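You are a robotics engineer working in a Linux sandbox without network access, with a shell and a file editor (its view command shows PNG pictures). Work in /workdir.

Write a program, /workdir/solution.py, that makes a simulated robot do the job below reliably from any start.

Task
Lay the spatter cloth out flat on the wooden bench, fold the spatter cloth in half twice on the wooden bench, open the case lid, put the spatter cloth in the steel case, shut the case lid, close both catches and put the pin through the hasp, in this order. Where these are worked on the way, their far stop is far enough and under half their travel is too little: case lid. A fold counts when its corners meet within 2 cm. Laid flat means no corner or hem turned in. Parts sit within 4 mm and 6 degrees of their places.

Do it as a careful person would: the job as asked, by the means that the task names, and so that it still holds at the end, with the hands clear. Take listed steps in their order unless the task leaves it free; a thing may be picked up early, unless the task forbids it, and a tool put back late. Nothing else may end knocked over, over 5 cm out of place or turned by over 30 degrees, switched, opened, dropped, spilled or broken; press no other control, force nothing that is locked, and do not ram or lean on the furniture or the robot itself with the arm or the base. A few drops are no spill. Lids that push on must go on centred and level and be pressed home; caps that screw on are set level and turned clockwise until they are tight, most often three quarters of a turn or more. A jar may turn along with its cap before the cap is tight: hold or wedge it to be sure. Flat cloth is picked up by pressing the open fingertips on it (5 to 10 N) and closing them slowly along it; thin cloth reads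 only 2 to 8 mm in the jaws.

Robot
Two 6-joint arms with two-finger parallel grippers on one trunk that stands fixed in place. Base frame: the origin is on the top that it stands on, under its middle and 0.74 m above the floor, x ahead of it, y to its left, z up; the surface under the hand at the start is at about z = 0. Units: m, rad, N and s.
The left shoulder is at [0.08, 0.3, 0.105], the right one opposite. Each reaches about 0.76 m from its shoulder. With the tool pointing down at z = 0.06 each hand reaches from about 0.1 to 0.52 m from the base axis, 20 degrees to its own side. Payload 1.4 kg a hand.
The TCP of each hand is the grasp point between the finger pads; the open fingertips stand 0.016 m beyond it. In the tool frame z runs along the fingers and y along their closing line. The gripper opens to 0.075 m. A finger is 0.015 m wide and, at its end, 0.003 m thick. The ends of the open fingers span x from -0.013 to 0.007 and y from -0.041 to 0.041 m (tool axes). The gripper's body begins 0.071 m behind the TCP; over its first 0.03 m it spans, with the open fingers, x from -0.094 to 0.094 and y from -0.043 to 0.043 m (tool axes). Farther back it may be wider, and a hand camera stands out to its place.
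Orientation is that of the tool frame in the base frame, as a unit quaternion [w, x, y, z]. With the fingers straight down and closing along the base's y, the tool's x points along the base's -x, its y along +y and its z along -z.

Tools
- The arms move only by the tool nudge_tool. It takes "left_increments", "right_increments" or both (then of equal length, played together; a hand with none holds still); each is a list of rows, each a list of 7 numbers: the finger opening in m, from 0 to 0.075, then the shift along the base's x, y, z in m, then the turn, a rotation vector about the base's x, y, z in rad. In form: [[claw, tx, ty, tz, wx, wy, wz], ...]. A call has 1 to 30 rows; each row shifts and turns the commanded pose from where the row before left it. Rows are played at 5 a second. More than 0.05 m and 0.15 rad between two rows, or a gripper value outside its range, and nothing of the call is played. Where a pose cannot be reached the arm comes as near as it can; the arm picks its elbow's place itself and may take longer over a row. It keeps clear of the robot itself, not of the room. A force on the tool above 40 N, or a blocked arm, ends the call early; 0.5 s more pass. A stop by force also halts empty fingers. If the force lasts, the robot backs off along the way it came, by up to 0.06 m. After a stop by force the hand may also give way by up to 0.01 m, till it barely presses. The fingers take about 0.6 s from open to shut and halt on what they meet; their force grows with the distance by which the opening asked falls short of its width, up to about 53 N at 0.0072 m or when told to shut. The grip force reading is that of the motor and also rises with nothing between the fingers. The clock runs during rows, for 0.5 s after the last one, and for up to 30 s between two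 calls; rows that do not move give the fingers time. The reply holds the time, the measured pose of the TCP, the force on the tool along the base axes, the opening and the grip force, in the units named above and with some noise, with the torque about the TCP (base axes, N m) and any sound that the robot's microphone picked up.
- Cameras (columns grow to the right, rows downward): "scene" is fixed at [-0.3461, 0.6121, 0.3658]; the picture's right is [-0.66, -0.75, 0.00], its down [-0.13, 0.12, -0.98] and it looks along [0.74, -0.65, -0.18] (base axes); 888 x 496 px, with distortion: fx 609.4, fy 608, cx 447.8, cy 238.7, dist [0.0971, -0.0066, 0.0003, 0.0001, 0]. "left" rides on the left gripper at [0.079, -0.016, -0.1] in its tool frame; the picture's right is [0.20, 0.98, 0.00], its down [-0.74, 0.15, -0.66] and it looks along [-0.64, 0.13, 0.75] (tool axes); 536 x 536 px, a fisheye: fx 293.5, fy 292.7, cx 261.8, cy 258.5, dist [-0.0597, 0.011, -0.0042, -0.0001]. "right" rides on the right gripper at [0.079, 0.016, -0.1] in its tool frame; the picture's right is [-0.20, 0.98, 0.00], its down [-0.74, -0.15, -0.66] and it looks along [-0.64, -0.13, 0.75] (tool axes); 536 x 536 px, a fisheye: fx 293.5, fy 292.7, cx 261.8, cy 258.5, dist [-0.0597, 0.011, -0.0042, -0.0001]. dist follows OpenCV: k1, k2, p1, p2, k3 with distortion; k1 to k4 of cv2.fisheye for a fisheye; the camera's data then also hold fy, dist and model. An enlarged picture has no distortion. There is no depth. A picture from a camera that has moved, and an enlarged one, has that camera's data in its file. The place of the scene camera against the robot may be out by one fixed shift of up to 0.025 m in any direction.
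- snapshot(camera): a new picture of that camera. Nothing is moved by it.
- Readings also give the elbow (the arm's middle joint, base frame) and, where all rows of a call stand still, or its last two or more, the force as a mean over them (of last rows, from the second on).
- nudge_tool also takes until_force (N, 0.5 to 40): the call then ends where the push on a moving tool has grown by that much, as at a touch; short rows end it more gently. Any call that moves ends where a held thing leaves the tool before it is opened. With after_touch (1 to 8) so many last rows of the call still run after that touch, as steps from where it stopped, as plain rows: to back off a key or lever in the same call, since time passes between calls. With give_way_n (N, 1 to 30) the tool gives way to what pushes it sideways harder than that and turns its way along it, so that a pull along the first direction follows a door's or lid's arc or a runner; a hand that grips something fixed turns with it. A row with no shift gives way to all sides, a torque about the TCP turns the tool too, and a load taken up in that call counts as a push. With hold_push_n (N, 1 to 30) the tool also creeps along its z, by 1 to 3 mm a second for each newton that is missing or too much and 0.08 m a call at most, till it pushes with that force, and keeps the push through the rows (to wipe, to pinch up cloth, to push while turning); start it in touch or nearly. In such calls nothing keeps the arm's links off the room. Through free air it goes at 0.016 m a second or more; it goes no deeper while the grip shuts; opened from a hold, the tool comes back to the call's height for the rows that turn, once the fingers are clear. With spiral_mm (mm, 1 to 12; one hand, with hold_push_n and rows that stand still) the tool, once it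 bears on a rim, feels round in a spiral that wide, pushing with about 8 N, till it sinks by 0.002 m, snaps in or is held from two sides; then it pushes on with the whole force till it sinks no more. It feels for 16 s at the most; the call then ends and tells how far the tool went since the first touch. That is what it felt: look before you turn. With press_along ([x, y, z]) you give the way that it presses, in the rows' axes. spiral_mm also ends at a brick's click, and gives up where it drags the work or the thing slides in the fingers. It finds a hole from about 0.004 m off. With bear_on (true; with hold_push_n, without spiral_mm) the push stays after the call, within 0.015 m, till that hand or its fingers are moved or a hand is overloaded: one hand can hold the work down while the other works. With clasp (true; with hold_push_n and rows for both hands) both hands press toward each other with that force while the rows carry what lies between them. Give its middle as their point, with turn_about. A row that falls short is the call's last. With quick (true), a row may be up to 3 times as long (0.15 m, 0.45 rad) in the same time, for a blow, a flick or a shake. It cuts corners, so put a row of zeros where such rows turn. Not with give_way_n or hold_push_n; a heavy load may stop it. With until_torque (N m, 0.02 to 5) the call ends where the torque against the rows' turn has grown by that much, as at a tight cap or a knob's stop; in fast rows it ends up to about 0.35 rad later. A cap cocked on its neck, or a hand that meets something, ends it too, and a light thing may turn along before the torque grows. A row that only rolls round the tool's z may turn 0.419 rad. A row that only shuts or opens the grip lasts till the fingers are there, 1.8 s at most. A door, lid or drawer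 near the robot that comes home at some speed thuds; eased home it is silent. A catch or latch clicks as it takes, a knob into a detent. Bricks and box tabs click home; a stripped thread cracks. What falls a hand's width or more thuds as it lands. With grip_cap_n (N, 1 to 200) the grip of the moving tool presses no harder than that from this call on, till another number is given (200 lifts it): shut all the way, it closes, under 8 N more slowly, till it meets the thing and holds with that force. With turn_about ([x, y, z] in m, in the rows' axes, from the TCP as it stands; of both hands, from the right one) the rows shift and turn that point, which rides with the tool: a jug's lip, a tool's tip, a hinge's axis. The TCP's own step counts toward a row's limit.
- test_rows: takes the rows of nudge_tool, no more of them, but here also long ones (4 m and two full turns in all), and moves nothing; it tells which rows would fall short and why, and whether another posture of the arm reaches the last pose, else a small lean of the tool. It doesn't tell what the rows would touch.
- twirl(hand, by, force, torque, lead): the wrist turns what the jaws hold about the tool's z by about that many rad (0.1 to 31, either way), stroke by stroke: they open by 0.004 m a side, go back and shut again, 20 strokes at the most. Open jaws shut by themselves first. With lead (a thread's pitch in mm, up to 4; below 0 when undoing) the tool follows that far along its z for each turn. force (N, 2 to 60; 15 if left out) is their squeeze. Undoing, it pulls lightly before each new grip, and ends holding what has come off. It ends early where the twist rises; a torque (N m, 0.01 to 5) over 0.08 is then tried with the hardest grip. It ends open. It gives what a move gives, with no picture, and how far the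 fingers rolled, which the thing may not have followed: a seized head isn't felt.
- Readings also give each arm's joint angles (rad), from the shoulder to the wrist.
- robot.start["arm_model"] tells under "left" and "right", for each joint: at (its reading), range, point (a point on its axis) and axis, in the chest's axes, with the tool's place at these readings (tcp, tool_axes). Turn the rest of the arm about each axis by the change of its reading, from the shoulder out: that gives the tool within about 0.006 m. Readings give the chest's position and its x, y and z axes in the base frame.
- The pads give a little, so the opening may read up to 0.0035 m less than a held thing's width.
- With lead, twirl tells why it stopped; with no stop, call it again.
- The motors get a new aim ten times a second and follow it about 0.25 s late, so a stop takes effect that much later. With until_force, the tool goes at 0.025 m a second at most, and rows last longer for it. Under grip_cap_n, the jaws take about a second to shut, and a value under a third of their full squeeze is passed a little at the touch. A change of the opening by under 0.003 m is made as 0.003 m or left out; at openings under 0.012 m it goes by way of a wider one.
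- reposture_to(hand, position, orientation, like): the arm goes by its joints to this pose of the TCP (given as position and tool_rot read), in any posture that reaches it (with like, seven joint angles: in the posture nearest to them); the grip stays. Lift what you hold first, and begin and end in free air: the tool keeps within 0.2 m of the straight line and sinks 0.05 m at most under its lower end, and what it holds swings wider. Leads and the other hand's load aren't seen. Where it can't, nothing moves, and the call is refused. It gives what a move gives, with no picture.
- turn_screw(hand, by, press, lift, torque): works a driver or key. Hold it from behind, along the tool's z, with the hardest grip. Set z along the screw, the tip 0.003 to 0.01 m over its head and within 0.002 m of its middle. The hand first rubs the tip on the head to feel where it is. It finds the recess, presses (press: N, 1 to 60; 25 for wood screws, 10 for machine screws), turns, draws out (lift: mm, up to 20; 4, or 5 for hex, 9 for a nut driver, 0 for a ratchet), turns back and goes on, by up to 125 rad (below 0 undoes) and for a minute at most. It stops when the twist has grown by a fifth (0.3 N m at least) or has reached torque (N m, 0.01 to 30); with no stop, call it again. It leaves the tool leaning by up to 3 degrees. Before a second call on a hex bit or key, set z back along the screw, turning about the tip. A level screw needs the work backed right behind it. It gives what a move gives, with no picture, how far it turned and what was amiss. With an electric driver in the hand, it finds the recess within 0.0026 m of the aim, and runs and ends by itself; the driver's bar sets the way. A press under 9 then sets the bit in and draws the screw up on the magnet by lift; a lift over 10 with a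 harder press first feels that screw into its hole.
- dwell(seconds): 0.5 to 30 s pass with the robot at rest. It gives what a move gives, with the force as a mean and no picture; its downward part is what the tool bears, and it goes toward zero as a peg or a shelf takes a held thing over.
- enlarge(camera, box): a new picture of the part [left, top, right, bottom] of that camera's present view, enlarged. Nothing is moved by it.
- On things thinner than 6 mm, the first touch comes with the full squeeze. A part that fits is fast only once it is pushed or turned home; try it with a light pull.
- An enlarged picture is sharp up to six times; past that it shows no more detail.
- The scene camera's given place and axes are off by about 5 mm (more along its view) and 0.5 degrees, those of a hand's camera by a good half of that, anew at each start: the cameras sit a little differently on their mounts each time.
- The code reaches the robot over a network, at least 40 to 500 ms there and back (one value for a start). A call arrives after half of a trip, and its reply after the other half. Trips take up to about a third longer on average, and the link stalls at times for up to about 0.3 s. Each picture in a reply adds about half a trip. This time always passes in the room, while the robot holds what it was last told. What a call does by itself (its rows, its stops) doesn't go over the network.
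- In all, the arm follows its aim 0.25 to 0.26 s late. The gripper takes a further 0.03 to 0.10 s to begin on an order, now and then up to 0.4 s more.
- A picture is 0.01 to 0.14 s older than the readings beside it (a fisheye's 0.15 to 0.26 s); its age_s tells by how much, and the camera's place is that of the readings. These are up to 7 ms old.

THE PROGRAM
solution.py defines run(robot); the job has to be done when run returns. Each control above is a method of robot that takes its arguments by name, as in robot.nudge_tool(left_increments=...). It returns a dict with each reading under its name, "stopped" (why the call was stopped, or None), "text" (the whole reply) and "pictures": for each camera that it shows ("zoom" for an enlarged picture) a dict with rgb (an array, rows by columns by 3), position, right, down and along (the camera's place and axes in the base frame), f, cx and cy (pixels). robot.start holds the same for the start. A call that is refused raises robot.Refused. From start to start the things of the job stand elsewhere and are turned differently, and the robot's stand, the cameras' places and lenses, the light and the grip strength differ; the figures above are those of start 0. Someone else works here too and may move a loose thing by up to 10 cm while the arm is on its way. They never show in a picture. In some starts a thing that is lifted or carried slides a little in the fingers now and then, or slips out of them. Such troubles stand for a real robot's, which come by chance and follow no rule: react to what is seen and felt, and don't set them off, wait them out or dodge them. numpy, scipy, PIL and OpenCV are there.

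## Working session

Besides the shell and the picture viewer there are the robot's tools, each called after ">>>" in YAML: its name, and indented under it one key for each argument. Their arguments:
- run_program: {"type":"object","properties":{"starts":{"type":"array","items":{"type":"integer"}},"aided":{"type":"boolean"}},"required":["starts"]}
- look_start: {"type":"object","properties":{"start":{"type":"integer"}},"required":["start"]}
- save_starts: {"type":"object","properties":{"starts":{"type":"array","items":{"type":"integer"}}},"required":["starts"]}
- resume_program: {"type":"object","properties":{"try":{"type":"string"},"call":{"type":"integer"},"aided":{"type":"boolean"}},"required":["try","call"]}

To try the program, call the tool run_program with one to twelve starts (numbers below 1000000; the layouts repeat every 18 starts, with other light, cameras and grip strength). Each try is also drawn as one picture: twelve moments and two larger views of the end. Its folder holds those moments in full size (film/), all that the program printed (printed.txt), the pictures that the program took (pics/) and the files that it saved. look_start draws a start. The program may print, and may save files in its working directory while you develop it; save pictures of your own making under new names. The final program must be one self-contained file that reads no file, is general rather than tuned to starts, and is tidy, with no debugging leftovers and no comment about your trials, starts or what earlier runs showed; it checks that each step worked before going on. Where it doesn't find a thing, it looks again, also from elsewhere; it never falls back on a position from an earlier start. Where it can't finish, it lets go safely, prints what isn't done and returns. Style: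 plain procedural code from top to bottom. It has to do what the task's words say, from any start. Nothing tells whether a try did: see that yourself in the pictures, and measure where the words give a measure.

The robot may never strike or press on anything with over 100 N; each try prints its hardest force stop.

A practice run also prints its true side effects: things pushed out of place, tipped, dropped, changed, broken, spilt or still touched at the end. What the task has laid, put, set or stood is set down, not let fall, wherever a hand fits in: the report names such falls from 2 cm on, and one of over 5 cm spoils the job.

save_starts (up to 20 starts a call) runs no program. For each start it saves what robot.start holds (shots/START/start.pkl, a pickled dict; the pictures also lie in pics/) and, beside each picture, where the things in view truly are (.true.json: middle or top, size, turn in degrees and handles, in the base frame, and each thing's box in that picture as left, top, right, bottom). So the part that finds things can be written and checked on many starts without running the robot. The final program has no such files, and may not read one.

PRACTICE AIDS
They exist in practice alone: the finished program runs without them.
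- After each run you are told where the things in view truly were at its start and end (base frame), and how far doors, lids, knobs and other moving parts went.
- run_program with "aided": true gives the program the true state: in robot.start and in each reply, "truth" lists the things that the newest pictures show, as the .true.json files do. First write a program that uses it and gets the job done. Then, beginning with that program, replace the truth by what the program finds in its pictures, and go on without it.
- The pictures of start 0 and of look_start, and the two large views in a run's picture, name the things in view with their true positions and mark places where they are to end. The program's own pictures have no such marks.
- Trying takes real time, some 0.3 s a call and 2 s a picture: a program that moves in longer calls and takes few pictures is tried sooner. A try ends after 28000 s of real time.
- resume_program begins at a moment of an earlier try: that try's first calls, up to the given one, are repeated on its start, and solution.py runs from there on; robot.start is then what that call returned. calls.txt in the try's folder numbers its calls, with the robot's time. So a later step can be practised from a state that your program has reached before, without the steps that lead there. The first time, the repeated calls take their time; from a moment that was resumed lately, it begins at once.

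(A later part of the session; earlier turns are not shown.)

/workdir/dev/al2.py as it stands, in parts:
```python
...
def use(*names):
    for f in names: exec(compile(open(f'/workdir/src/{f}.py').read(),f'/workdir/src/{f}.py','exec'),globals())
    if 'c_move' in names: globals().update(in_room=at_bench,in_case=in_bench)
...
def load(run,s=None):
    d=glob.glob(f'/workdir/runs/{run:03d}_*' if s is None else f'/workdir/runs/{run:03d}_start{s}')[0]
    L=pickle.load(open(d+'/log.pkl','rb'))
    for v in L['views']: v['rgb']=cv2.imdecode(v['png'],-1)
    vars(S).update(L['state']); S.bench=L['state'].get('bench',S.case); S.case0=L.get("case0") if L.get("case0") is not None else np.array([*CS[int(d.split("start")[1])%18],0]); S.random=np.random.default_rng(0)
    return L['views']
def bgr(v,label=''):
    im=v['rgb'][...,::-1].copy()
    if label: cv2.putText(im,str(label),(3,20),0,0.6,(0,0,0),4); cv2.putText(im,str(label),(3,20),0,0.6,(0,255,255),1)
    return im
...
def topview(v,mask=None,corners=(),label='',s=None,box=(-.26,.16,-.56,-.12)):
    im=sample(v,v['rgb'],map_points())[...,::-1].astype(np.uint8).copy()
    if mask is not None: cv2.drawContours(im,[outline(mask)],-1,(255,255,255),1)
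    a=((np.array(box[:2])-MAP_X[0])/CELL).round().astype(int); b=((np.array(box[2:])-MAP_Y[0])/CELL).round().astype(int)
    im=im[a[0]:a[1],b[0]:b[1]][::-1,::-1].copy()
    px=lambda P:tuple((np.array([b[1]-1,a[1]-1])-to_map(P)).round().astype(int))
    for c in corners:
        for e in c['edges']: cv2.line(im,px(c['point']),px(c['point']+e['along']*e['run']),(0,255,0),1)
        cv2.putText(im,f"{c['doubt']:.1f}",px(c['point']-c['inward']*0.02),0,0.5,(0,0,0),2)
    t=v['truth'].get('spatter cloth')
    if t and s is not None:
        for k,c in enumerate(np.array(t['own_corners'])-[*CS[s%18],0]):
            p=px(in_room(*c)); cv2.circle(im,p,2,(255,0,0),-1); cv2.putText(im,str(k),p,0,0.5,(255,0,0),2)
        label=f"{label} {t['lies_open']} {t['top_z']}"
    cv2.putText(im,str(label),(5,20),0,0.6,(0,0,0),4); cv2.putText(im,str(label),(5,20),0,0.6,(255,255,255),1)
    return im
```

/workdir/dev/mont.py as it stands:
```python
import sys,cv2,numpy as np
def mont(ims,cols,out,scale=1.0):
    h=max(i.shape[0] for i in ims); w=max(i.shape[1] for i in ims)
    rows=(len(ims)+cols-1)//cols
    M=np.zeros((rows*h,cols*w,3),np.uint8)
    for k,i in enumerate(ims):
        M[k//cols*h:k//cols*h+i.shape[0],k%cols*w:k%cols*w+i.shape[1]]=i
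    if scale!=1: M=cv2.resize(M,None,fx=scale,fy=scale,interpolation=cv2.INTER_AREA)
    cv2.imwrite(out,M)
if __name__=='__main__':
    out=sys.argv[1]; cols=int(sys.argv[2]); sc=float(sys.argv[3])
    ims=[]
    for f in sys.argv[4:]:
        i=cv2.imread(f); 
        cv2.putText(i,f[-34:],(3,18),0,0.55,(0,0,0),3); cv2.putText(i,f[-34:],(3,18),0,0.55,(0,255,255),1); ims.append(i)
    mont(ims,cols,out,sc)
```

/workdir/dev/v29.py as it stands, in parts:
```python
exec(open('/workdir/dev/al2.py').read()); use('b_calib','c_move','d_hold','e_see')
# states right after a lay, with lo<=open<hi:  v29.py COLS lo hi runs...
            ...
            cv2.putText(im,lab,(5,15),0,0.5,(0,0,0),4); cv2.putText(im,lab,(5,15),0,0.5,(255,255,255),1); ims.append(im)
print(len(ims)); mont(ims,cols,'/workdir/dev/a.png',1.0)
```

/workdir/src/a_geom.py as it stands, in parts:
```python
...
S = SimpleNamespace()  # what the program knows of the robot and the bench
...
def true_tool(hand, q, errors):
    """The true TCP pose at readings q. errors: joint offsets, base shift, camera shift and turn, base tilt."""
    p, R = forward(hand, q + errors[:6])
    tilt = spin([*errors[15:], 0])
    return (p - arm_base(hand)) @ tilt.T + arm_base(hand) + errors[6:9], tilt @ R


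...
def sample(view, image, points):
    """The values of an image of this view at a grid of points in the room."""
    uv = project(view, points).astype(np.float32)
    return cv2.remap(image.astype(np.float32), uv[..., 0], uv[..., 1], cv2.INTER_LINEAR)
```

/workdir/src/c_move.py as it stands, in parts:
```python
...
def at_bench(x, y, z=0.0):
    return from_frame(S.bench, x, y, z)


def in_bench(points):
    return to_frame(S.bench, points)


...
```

```bash
cd /workdir && cat src/e_see.py
```

```text
# ---------------------------------------------------------------- seeing the cloth

CLOTH = 0.303  # its side
CELL = 0.001
MAP_X, MAP_Y = np.arange(-0.40, 0.25, CELL), np.arange(-0.70, 0.0, CELL)  # in the bench's frame


def tints(view):
    """How much redder than green, and how much greener than blue, each pixel is; and the same for the wood."""
    rgb = np.log(cv2.GaussianBlur(view["rgb"].astype(np.float32), (0, 0), 0.8) + 3)
    red, yellow = rgb[..., 0] - rgb[..., 1], rgb[..., 1] - rgb[..., 2]
    wood = (red > 0.08) & (red < 0.33) & (yellow > 0.2) & (yellow < 0.55)
    usual = (np.median(red[wood]), np.median(yellow[wood])) if wood.sum() > 3000 else (0.2, 0.35)
    return red - usual[0], yellow - usual[1]


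def orangeness(view):
    """About 1 on the cloth and 0 on the wood."""
    red, yellow = tints(view)
    return np.where(red > yellow + 0.4, 0, (red - 0.4 * yellow) / 0.21)


def wooden(view):
    red, yellow = tints(view)
    return (abs(red) < 0.1) & (abs(yellow) < 0.17) & (orangeness(view) < 0.5)


def unhidden(view):
    """The pixels that are inside the lens's circle and not behind the fingers or an arm."""
    mask = np.zeros(view["rgb"].shape[:2], np.uint8)
    cv2.circle(mask, (int(view["cx"]), int(view["cy"])), 272, 1, -1)
    mask[:3] = mask[:, :3] = mask[:, -3:] = mask[355:] = 0
    p, R = true_tool(view["hand"], view["q"], S.errors[view["hand"]])
    finger = np.array([[0.009, -0.002, 0.019], [0.009, 0.006, 0.019], [0.009, 0.03, -0.054], [0.009, 0.03, -0.07],
                       [-0.05, -0.002, -0.06], [-0.013, -0.002, 0.016]]) + [0, view["grip"] / 2, 0]
    for side in (1, -1):
        cv2.fillPoly(mask, [project(view, p + (finger * [1, side, 1]) @ R.T).round().astype(np.int32)], 0)
    small = rays(view, np.mgrid[0:mask.shape[0]:4, 0:mask.shape[1]:4][::-1].transpose(1, 2, 0) + 1.5)
    hidden = behind_arms(view["eye"], small.reshape(-1, 3), *view["arms"]).reshape(small.shape[:2])
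    return mask * ~cv2.resize(hidden.astype(np.uint8), mask.shape[::-1], interpolation=cv2.INTER_NEAREST).astype(bool)


def map_points(z=0.001):
    return at_bench(MAP_X[:, None], MAP_Y, z)


def from_map(pixels, z=0.001):
    return at_bench(MAP_X[0] + CELL * pixels[..., 1], MAP_Y[0] + CELL * pixels[..., 0], z)


def cloth_map(views, z=0.001):
    """The bench cells that the cloth covers in every view that shows them."""
    points = map_points(z)
    seen = [sample(view, unhidden(view), points) > 0.99 for view in views]
    orange = np.min([np.where(s, sample(view, orangeness(view), points), 9) for view, s in zip(views, seen)], 0)
    seen = np.any(seen, 0)
    mask = cv2.morphologyEx((seen & (orange > 0.5)).astype(np.uint8), cv2.MORPH_CLOSE, np.ones((5, 5)))
    parts = blobs(mask, 3000)
    return cv2.drawContours(0 * mask, [outline(parts[0])], -1, 1, -1) if parts else None


def corners_of(mask):
    """The sharp, square corners of an outline, each with its two straight edges and how far these run."""
    line = from_map(outline(mask).astype(float))
    run = np.r_[0, np.cumsum(size(np.diff(line[::5], axis=0)))]
    line = np.stack([np.interp(np.arange(0, run[-1], CELL), np.interp(np.arange(len(line)) / 5, np.arange(len(run)), run), c)
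                     for c in line.T], -1)
    ahead, behind = unit(np.roll(line, -18, 0) - line), unit(np.roll(line, 18, 0) - line)
    sharp = np.where(np.cross(ahead, behind)[:, 2] > 0, (ahead * behind).sum(1), -1)
    found = []
    for k in np.nonzero((sharp > -0.55) & (sharp >= np.max([np.roll(sharp, s) for s in range(-14, 15)], 0)))[0]:
        edges = []
        for way in (1, -1):
            side = line[(k + way * np.arange(4, 330)) % len(line)]
            for count in (22, 30, 45, 70, 100, 130, 160, 190, 210, 230, 250, 270, 290):
                middle = side[:count].mean(0)
                along = np.linalg.svd(side[:count] - middle, full_matrices=False)[2][0]
                bow = size(np.cross(side[:count] - middle, along)).max()
                if count > 22 and bow > 0.0015 + 0.015 * count * CELL:
                    break
                if count <= 45:
                    edge = dict(middle=middle, along=along * np.sign(along @ (middle - line[k])), bow=bow)
                edge["run"] = (count + 4) * CELL
            edges.append(edge)
        a, b = edges
        skew = np.arcsin(np.clip(a["along"] @ b["along"], -1, 1))
        if abs(skew) < 0.6:
            gone = np.linalg.lstsq(np.c_[a["along"], -b["along"]], b["middle"] - a["middle"], rcond=None)[0][0]
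            point = a["middle"] + gone * a["along"]
            doubt = abs(skew) / 0.2 + size(line - point).min() / 0.004 + (a["bow"] + b["bow"]) / 0.004
            found.append(dict(point=point, edges=edges, inward=unit(a["along"] + b["along"]), doubt=doubt))
    return found


def roughness(view, points):
    """How strongly the cloth's shading breaks at a grid of points 1 mm apart: hems and creases stand out."""
    shade = np.log(sample(view, view["rgb"].sum(-1, dtype=np.float32), points) + 10)
    return abs(cv2.GaussianBlur(shade, (0, 0), 1.2) - cv2.GaussianBlur(shade, (0, 0), 3))


def corners_in(view):
    """The corners that one view shows clear of anything that hides the cloth, with how rough each is."""
    mask, found = cloth_map([view]), []
    for corner in [] if mask is None else corners_of(mask):
        a, b = (edge["along"] for edge in corner["edges"])
        steps = np.arange(-0.006, 0.06, CELL)
        patch = corner["point"] + steps[:, None, None] * a + steps[:, None] * b
        seen = sample(view, unhidden(view), patch) > 0.99
        if seen[:25, :25].all():
            inner = roughness(view, patch[10:, 10:])[3:-10, 3:-10][seen[13:-10, 13:-10]]
            found.append(dict(corner, rough=np.percentile(inner, 97)))
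    return found


def sure_corners(views):
    """The corners on which views from different sides agree, and which so lie on the bench; the surest first."""
    sightings = sorted((c for view in views for c in corners_in(view)), key=lambda c: c["doubt"])
    sure = []
    while sightings:
        first = sightings[0]
        alike = [size(c["point"] - first["point"]) < 0.01 and c["inward"] @ first["inward"] > 0.9 for c in sightings]
        group = [c for c, same in zip(sightings, alike) if same]
        sightings = [c for c, same in zip(sightings, alike) if not same]
        if len(group) > 1:
            points, rough = np.array([c["point"] for c in group]), min(c["rough"] for c in group)
            doubt = np.mean([c["doubt"] for c in group]) + size(points.std(0)) / 0.003 + min(rough / 0.06, 1.5)
            sure.append(dict(first, point=points.mean(0), rough=rough, doubt=doubt))
    return sorted(sure, key=lambda c: c["doubt"])


def survey(middle):
    """Views of the cloth, sought first about `middle`, that show all its rim twice; and its outline."""
    park("left")
    views, spots = [], square(middle, 0.36)
    for _ in range(5):
        views.append(look_over("right", spots, views))
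        mask = cloth_map(views)
        if mask is None:
            spots = square(middle, 0.5, 7)
            continue
        rim = outline(cv2.dilate(mask, np.ones((15, 15))))
        spots = from_map(rim[::len(rim) // 36])
        if (np.sum([shows("right", view["q"], spots)[0] for view in views], 0) >= 2).all():
            break
    if mask is None:
        raise Failed("the cloth was not found")
    return views, mask


def rim_of(mask):
    return from_map(outline(mask).astype(float))


def middle_of(mask):
    return from_map(np.argwhere(mask).mean(0)[::-1], 0)


def corner_near(view, point, inward, reach=0.03):
    """The square corner that a view shows about a point, as (place, inward), or None."""
    steps, fits = np.arange(-reach, reach + 0.02, CELL), []
    orange, clear = np.clip(orangeness(view), 0, 1), unhidden(view)
    for angle in np.arange(-0.3, 0.31, 0.05):
        a, b = level(heading(inward) + angle - np.pi / 4), level(heading(inward) + angle + np.pi / 4)
        patch = point + steps[:, None, None] * a + steps[:, None] * b
        seen = (sample(view, clear, patch) > 0.99) & (size(patch - point - 0.01 * inward) < reach + 0.008)
        votes = (2 * sample(view, orange, patch) - 1) * seen
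        within = votes[::-1, ::-1].cumsum(0).cumsum(1)[::-1, ::-1]
        i, j = np.unravel_index(np.argmax(within), within.shape)
        wrong = np.maximum(votes, 0).sum() - within[i, j]
        edges = min(seen[max(i - 3, 0), j:j + 25].sum(), seen[i:i + 25, max(j - 3, 0)].sum())
        if min(i, j) > 2 and edges > 8 and within[i, j] > 120 and wrong < 0.15 * within[i, j]:
            fits.append((wrong, patch[i, j] - CELL / 2 * (a + b), unit(a + b)))
    note("corner_near", *((min(f[0] for f in fits), min(fits, key=lambda fit: fit[0])[1] - point) if fits else ()))  # dev
    return min(fits, key=lambda fit: fit[0])[1:] if fits else None


def into_cloth(corners):
    """The way into the cloth from the hem between a left and a right corner."""
    return np.cross(UP, unit(corners["right"] - corners["left"]) * [1, 1, 0])


def end_in(views, corners, reach=0.04):
    """Fit a square end as broad as these corners are apart to the bare wood that the views show round it.

    Returns its corners, and how far inside it the wood reaches on average."""
    middle, breadth = (corners["left"] + corners["right"]) / 2, size(corners["right"] - corners["left"])
    ahead, aside = np.arange(-reach, reach + 0.02, CELL), np.arange(-breadth / 2 - reach, breadth / 2 + reach, CELL)
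    layers = [(view, wooden(view) * clear, (orangeness(view) > 0.5) * clear) for view in views for clear in [unhidden(view)]]
    count, fits = int(breadth / CELL), []
    for angle in np.arange(-0.25, 0.251, 0.01):
        way = level(heading(into_cloth(corners)) + angle)
        patch = middle + ahead[:, None, None] * way + aside[:, None] * np.cross(way, UP)
        wood = np.max([sample(view, bare, patch) for view, bare, _ in layers], 0)
        cloth = np.max([sample(view, orange, patch) for view, _, orange in layers], 0) * (1 - wood)
        wood_in, cloth_in = (cells[::-1].cumsum(0)[::-1].cumsum(1) for cells in (wood, cloth))
        wood_in, cloth_in = (cells[:, count:] - cells[:, :-count] for cells in (wood_in, cloth_in))
        cost = 2 * wood_in + cloth.sum() - cloth_in
        i, j = np.unravel_index(np.argmin(cost), cost.shape)
        ends = {"left": patch[i, j] - CELL / 2 * way, "right": patch[i, j + count] - CELL / 2 * way}
        fits.append((cost[i, j], ends, wood_in[i, j] / count * CELL if cloth_in[i, j] > 8 * count else 1))
    return min(fits, key=lambda fit: fit[0])[1:]


def bundle(mask):
    """The least rectangle round an outline: its corners from the near left one counterclockwise, and its sides."""
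    box = from_map(cv2.boxPoints(cv2.minAreaRect(outline(mask))))
    box = box[np.argsort((heading(box - box.mean(0)) - S.bench[2] - np.pi / 2) % (2 * np.pi))]
    return box, size(box[[1, 3]] - box[0])


def spread_of(mask):
    """The share of the whole cloth's area that an outline covers."""
    return mask.sum() * (CELL / CLOTH) ** 2


def turn_between(before, after):
    """By how much an outline has turned counterclockwise since an earlier one."""
    angles, reaches = np.radians(np.arange(0, 360, 5)), []
    for mask in (before, after):
        rim = rim_of(mask) - middle_of(mask)
        reaches.append([(size(rim) * (abs(wrap(heading(rim) - angle)) < 0.07)).max() for angle in angles])
    steps = np.arange(-4, 28)
    return angles[1] * steps[np.argmax([np.corrcoef(np.roll(reaches[0], k), reaches[1])[0, 1] for k in steps])]
```

```bash
cd /workdir && cat dev/al2.py && cat > dev/v30.py <<'E'
exec(open('/workdir/dev/al2.py').read()); use('b_calib','c_move','d_hold','e_see')
# enhanced top views of tagged states: v30.py TAG run:start ...
ims=[]
for a in sys.argv[2:]:
    run,s=map(int,a.split(':')); V=load(run,s); i=[i for i,v in enumerate(V) if v.get('tag')==sys.argv[1]][0]; v=V[i]
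    both=[u for u in V[max(i-3,0):i+1] if u.get('hand')=='right' and u['where'][-1]=='look_over'][-2:]
    C=np.array(v['truth']['spatter cloth']['own_corners'])-S.case0; m=C.mean(0)
    for u in both:
        gx=m[0]+np.arange(.04,-.09,-.0004); gy=m[1]+np.arange(.185,-.185,-.0004); P=at_bench(gx[:,None],gy,.003)
        sh=np.log(sample(u,u['rgb'].sum(-1,dtype=np.float32),P)+10); e=cv2.GaussianBlur(sh,(0,0),1.5)-cv2.GaussianBlur(sh,(0,0),12)
        im=cv2.cvtColor(np.clip(128+e*1800,0,255).astype(np.uint8),cv2.COLOR_GRAY2BGR)
        for k,c in enumerate(C): cv2.circle(im,(int((gy[0]-c[1])/.0004),int((gx[0]-c[0])/.0004)),4,(0,0,255),1); 
        cv2.putText(im,f"{a} eye {in_bench(u['eye']).round(2)}",(5,20),0,.6,(0,255,255),2); ims.append(im)
mont(ims,2,'/workdir/dev/a.png',1.0)
E
python3 dev/v30.py fold1 32:4 32:0 32:118 32:12 31:118
```

```text
import sys,glob,json,os,pickle,time
sys.path.insert(0,'/workdir/dev')
from mont import mont
def use(*names):
    for f in names: exec(compile(open(f'/workdir/src/{f}.py').read(),f'/workdir/src/{f}.py','exec'),globals())
    if 'c_move' in names: globals().update(in_room=at_bench,in_case=in_bench)
def note(*a): pass
use('a_geom')
np.set_printoptions(suppress=True,precision=4,linewidth=170)
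def oldshots(d):
    out=[]; last=None
    for e in pickle.load(open(d+'/log.pkl','rb')):
        if 'left_position' in e: last=e
        if 'rgb' in e and e['cam'] in SIDE:
            c=dict(e['pictures'][e['cam']]); c.update(rgb=e['rgb'],hand=e['cam'],q=read_joints(last,e['cam']),grip=last[e['cam']+'_grip_width'],tag=e['tag'],truth=e.get('truth')); out.append(c)
    return out
def startpkl(s): return pickle.load(open(f'/workdir/shots/{s}/start.pkl','rb'))
CS=[(.37,.095),(.32,.095),(.32,.095),(.37,.045),(.42,.095),(.32,.095),(.42,.095),(.42,.045),(.32,.145),(.37,.095),(.42,.095),(.32,.095),(.42,.045),(.37,.145),(.32,.095),(.32,.095),(.32,.145),(.32,.195)]
def load(run,s=None):
    d=glob.glob(f'/workdir/runs/{run:03d}_*' if s is None else f'/workdir/runs/{run:03d}_start{s}')[0]
    L=pickle.load(open(d+'/log.pkl','rb'))
    for v in L['views']: v['rgb']=cv2.imdecode(v['png'],-1)
    vars(S).update(L['state']); S.bench=L['state'].get('bench',S.case); S.case0=L.get("case0") if L.get("case0") is not None else np.array([*CS[int(d.split("start")[1])%18],0]); S.random=np.random.default_rng(0)
    return L['views']
def bgr(v,label=''):
    im=v['rgb'][...,::-1].copy()
    if label: cv2.putText(im,str(label),(3,20),0,0.6,(0,0,0),4); cv2.putText(im,str(label),(3,20),0,0.6,(0,255,255),1)
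    return im
def dots(im,v,P,col=(255,0,255),r=2):
    for u in project(v,np.reshape(P,(-1,3))):
        if np.isfinite(u).all() and abs(u).max()<5000: cv2.circle(im,tuple(u.round().astype(int)),r,col,-1)
    return im
def to_map(P):
    l=in_case(P); return np.stack([(l[...,1]-MAP_Y[0])/CELL,(l[...,0]-MAP_X[0])/CELL],-1)
def topview(v,mask=None,corners=(),label='',s=None,box=(-.26,.16,-.56,-.12)):
    im=sample(v,v['rgb'],map_points())[...,::-1].astype(np.uint8).copy()
    if mask is not None: cv2.drawContours(im,[outline(mask)],-1,(255,255,255),1)
    a=((np.array(box[:2])-MAP_X[0])/CELL).round().astype(int); b=((np.array(box[2:])-MAP_Y[0])/CELL).round().astype(int)
    im=im[a[0]:a[1],b[0]:b[1]][::-1,::-1].copy()
    px=lambda P:tuple((np.array([b[1]-1,a[1]-1])-to_map(P)).round().astype(int))
    for c in corners:
        for e in c['edges']: cv2.line(im,px(c['point']),px(c['point']+e['along']*e['run']),(0,255,0),1)
        cv2.putText(im,f"{c['doubt']:.1f}",px(c['point']-c['inward']*0.02),0,0.5,(0,0,0),2)
    t=v['truth'].get('spatter cloth')
    if t and s is not None:
        for k,c in enumerate(np.array(t['own_corners'])-[*CS[s%18],0]):
            p=px(in_room(*c)); cv2.circle(im,p,2,(255,0,0),-1); cv2.putText(im,str(k),p,0,0.5,(255,0,0),2)
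        label=f"{label} {t['lies_open']} {t['top_z']}"
    cv2.putText(im,str(label),(5,20),0,0.6,(0,0,0),4); cv2.putText(im,str(label),(5,20),0,0.6,(255,255,255),1)
    return im
```

View /workdir/dev/a.png

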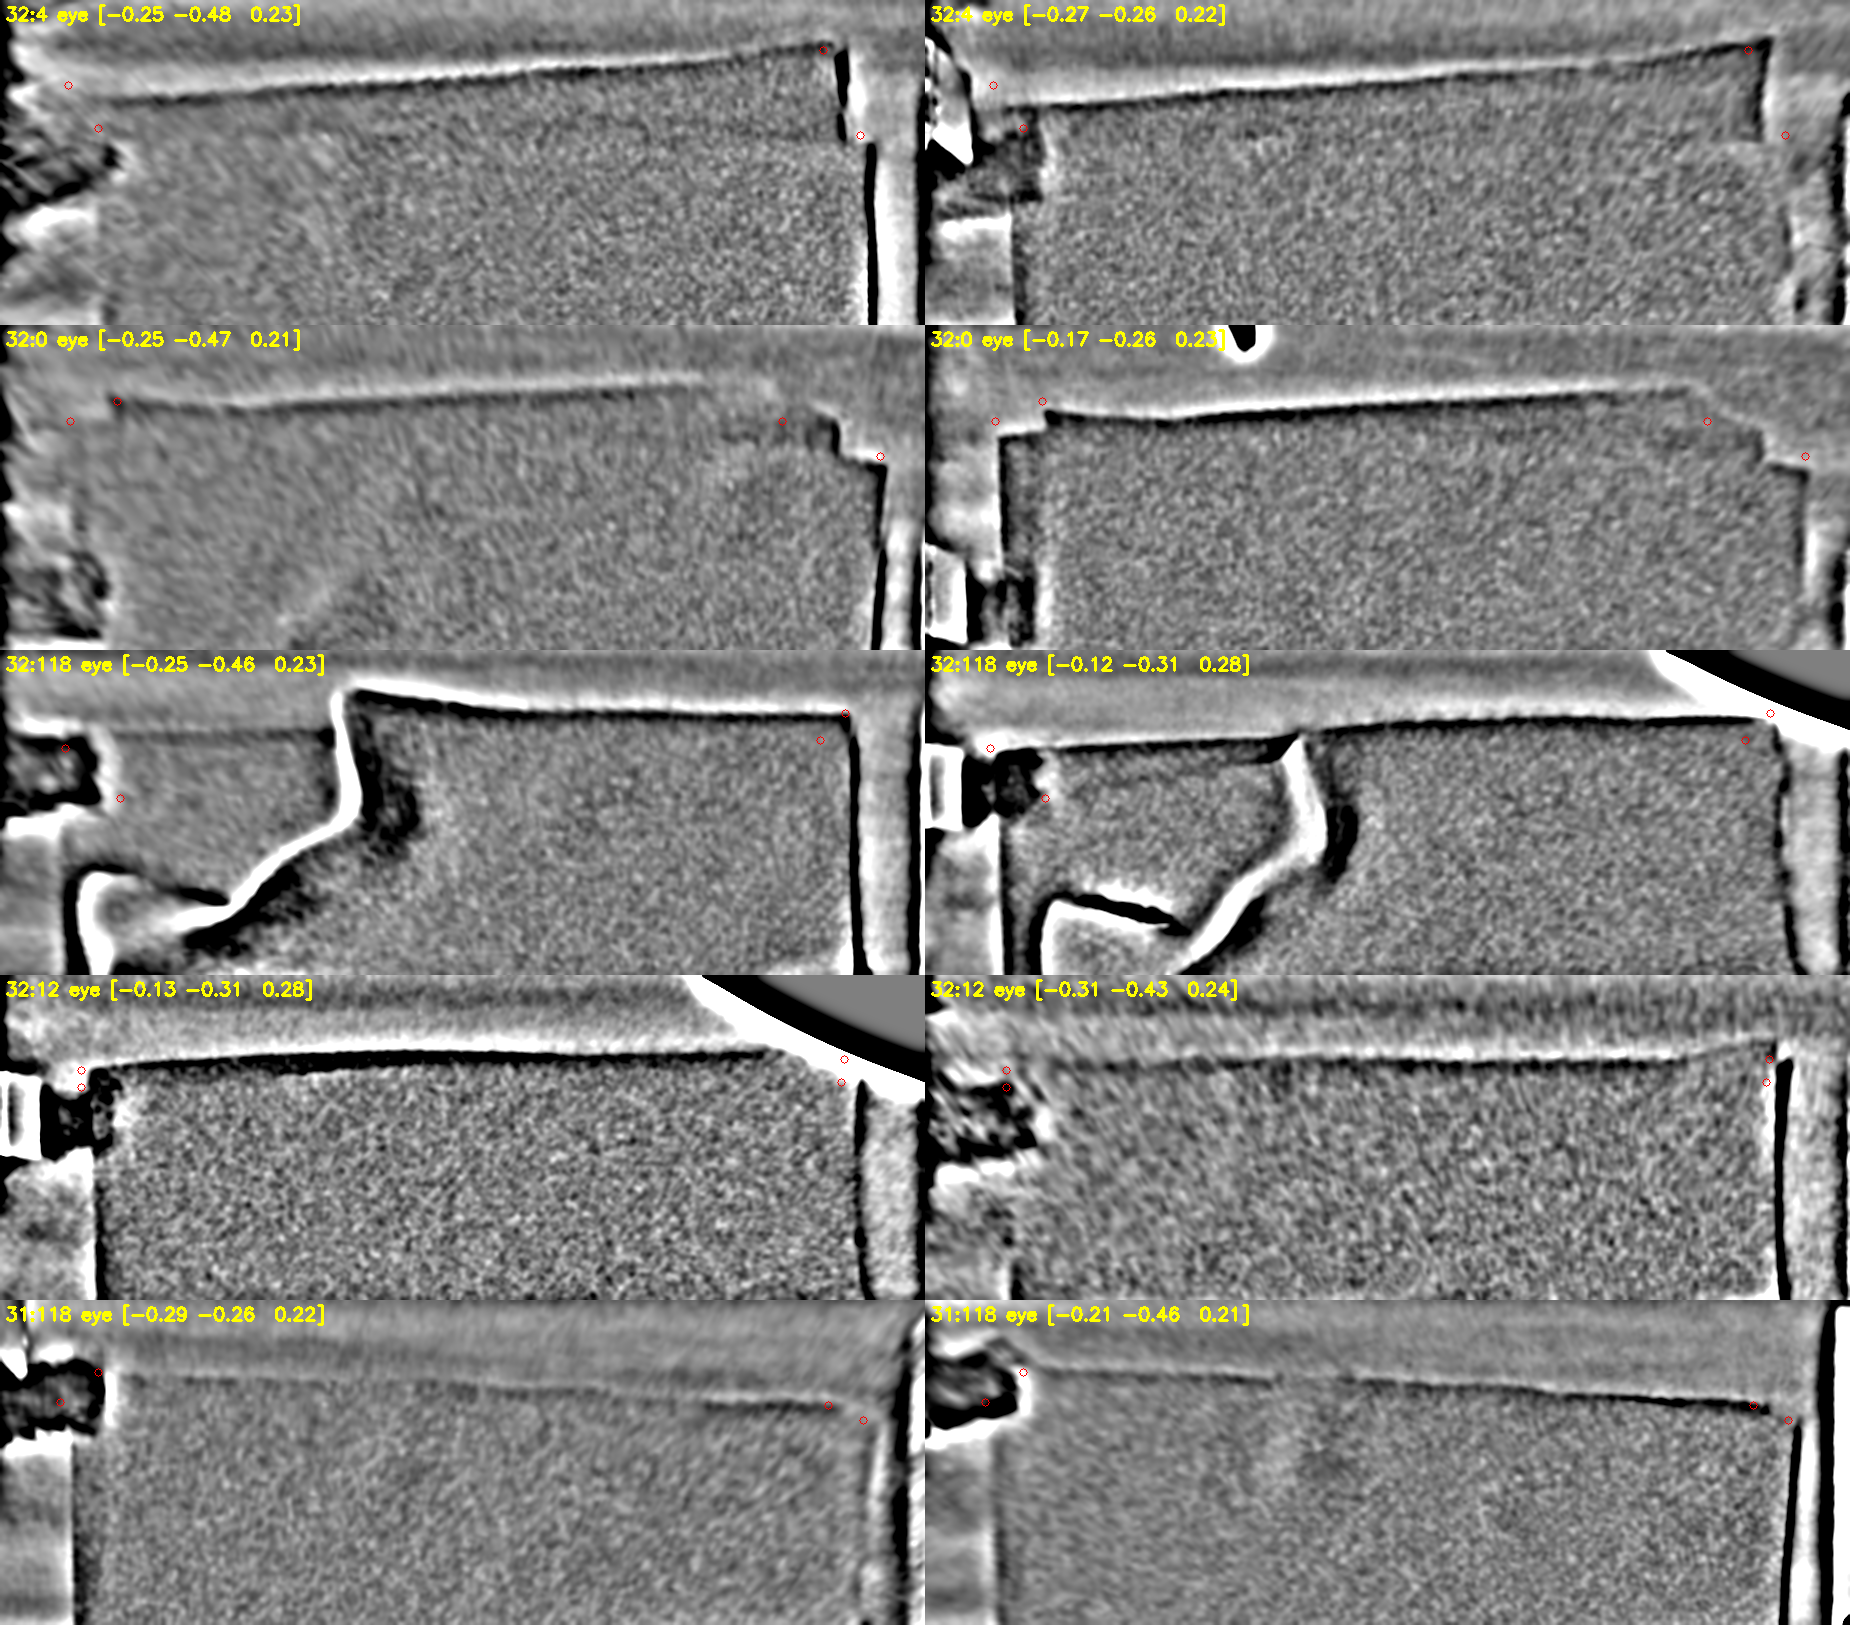

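```bash
cd /workdir && NOT=left python3 dev/v28.py 6 ridge1 32:108 32:112 32:10 32:0 32:17
```

```text
(no output)
```

View /workdir/dev/a.png

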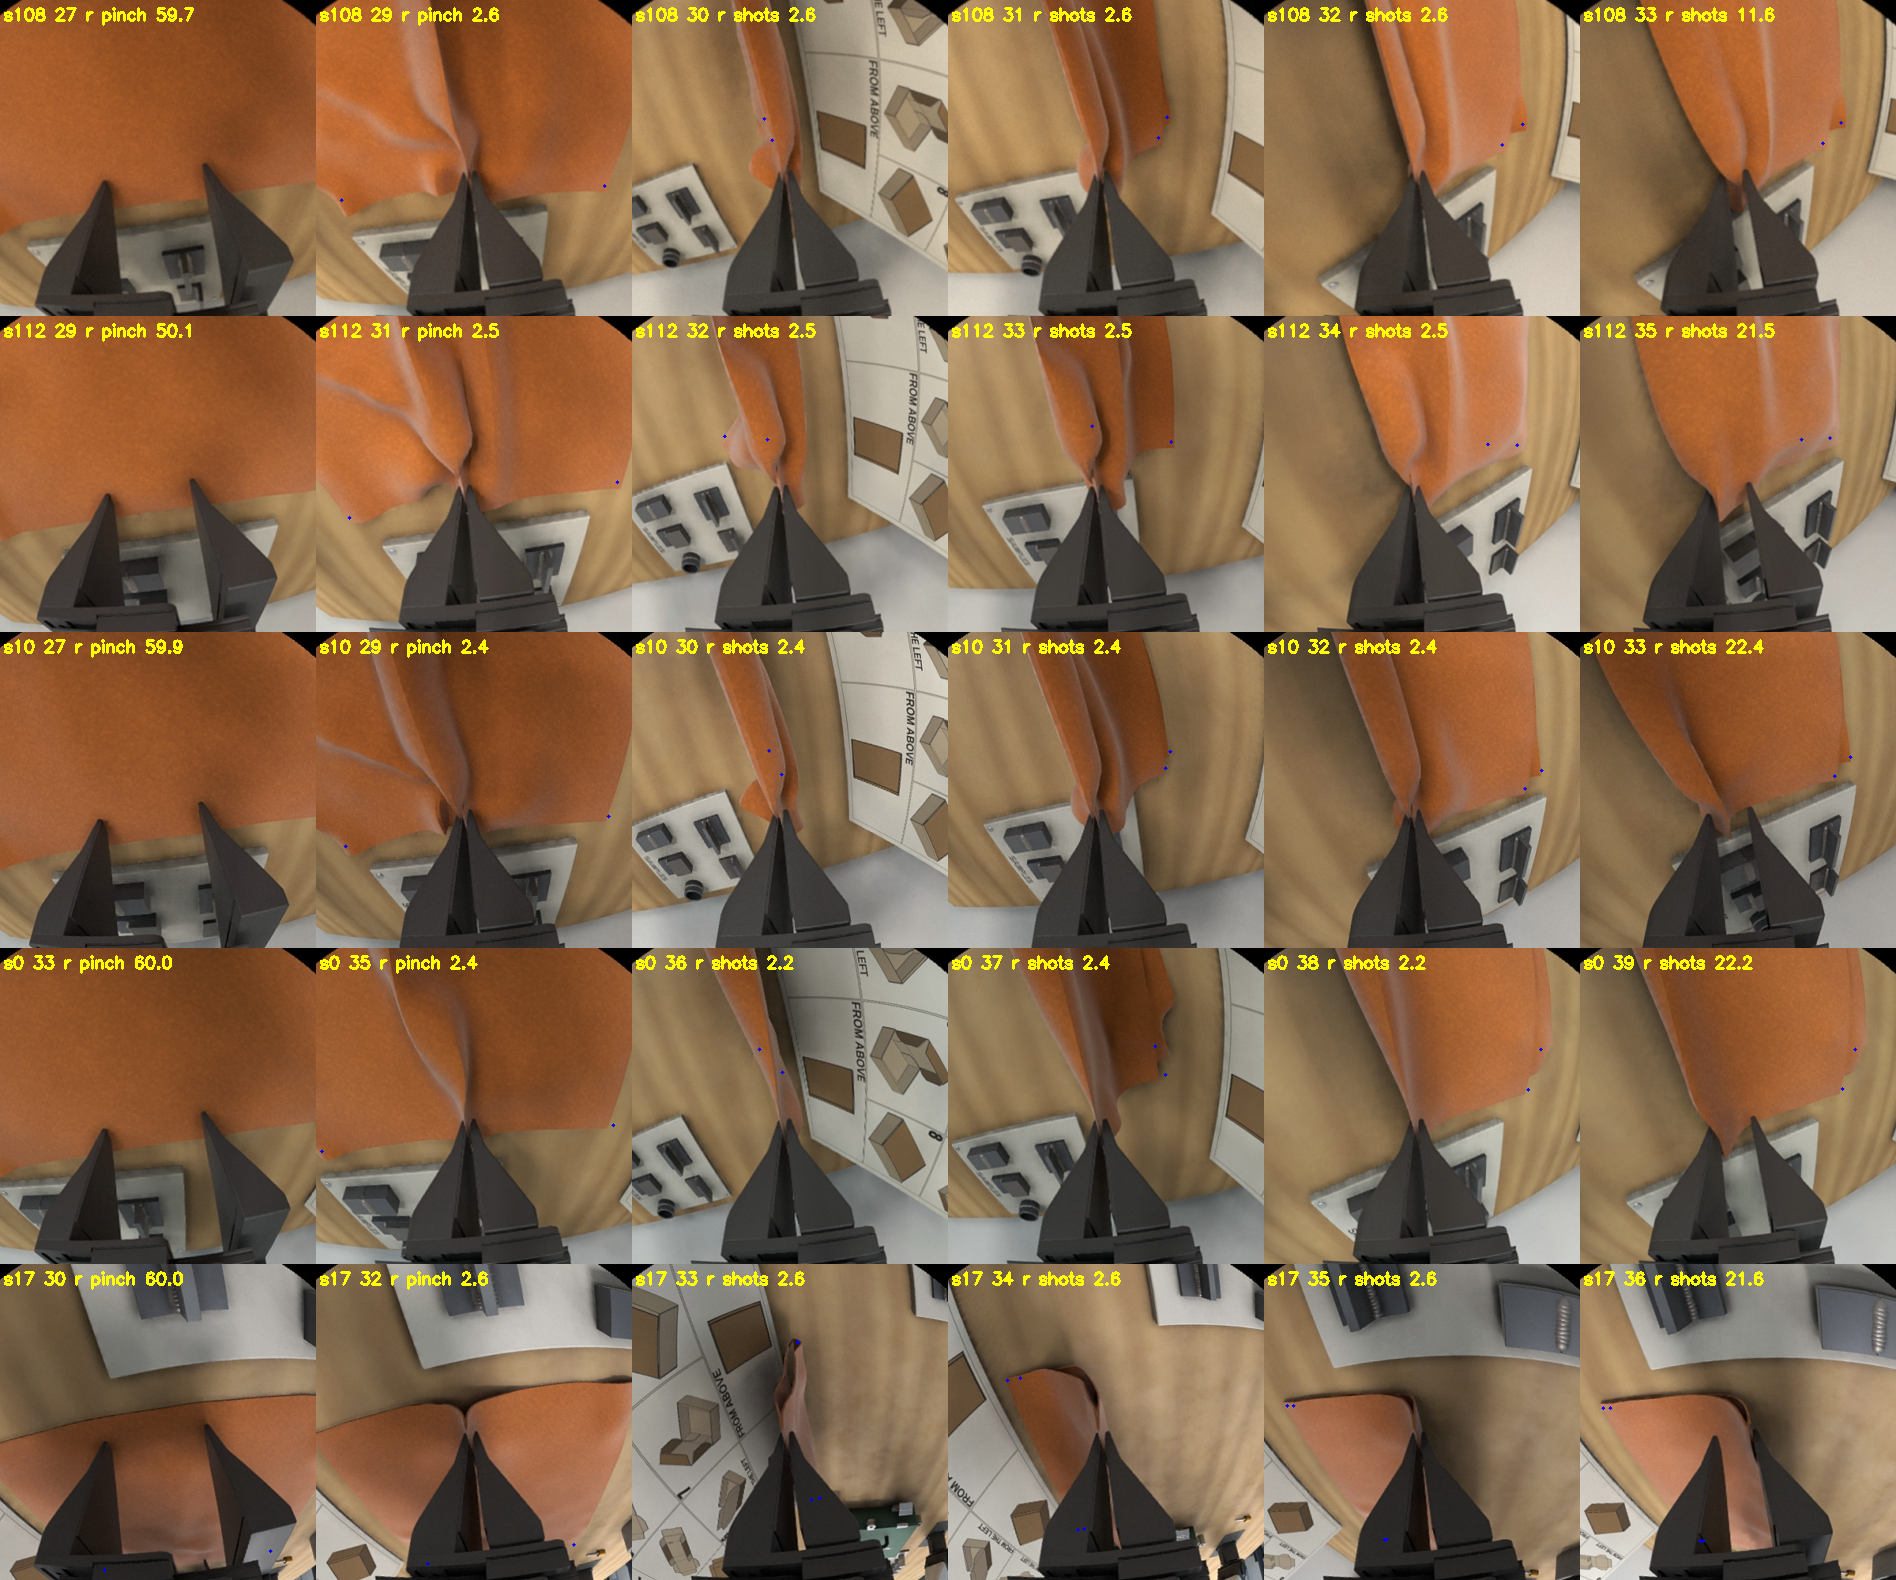

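```bash
cd /workdir && cat > dev/v31.py <<'E'
exec(open('/workdir/dev/al2.py').read()); use('b_calib','c_move','d_hold','e_see')
ims=[]
for a in sys.argv[2:]:
    run,s=map(int,a.split(':')); V=load(run,s)
    for i,v in enumerate(V):
        if sys.argv[1] in v['where'] and v['where'][-1]=='pinch' and v['grip']<.02:
            im=cv2.resize(bgr(v)[60:330,90:450],(316,237),interpolation=cv2.INTER_AREA); R=true_tool(v['hand'],v['q'],S.errors[v['hand']])[1]
            cv2.putText(im,f"{a} {v['hand'][0]} {1000*v['grip']:.1f} x{R[1,0]:+.1f} z{R[1,2]:+.2f} t{np.degrees(R[2,1]*np.sign(R[0,1])):+.1f}",(3,20),0,.55,(0,255,255),2); ims.append(im)
mont(ims,6,'/workdir/dev/a.png',1.0)
E
python3 dev/v31.py ridge1 31:108 31:112 31:115 31:116 31:118 32:108 32:112 32:118 32:0 32:4 32:7 32:10 32:12 32:17
```

```text
(no output)
```

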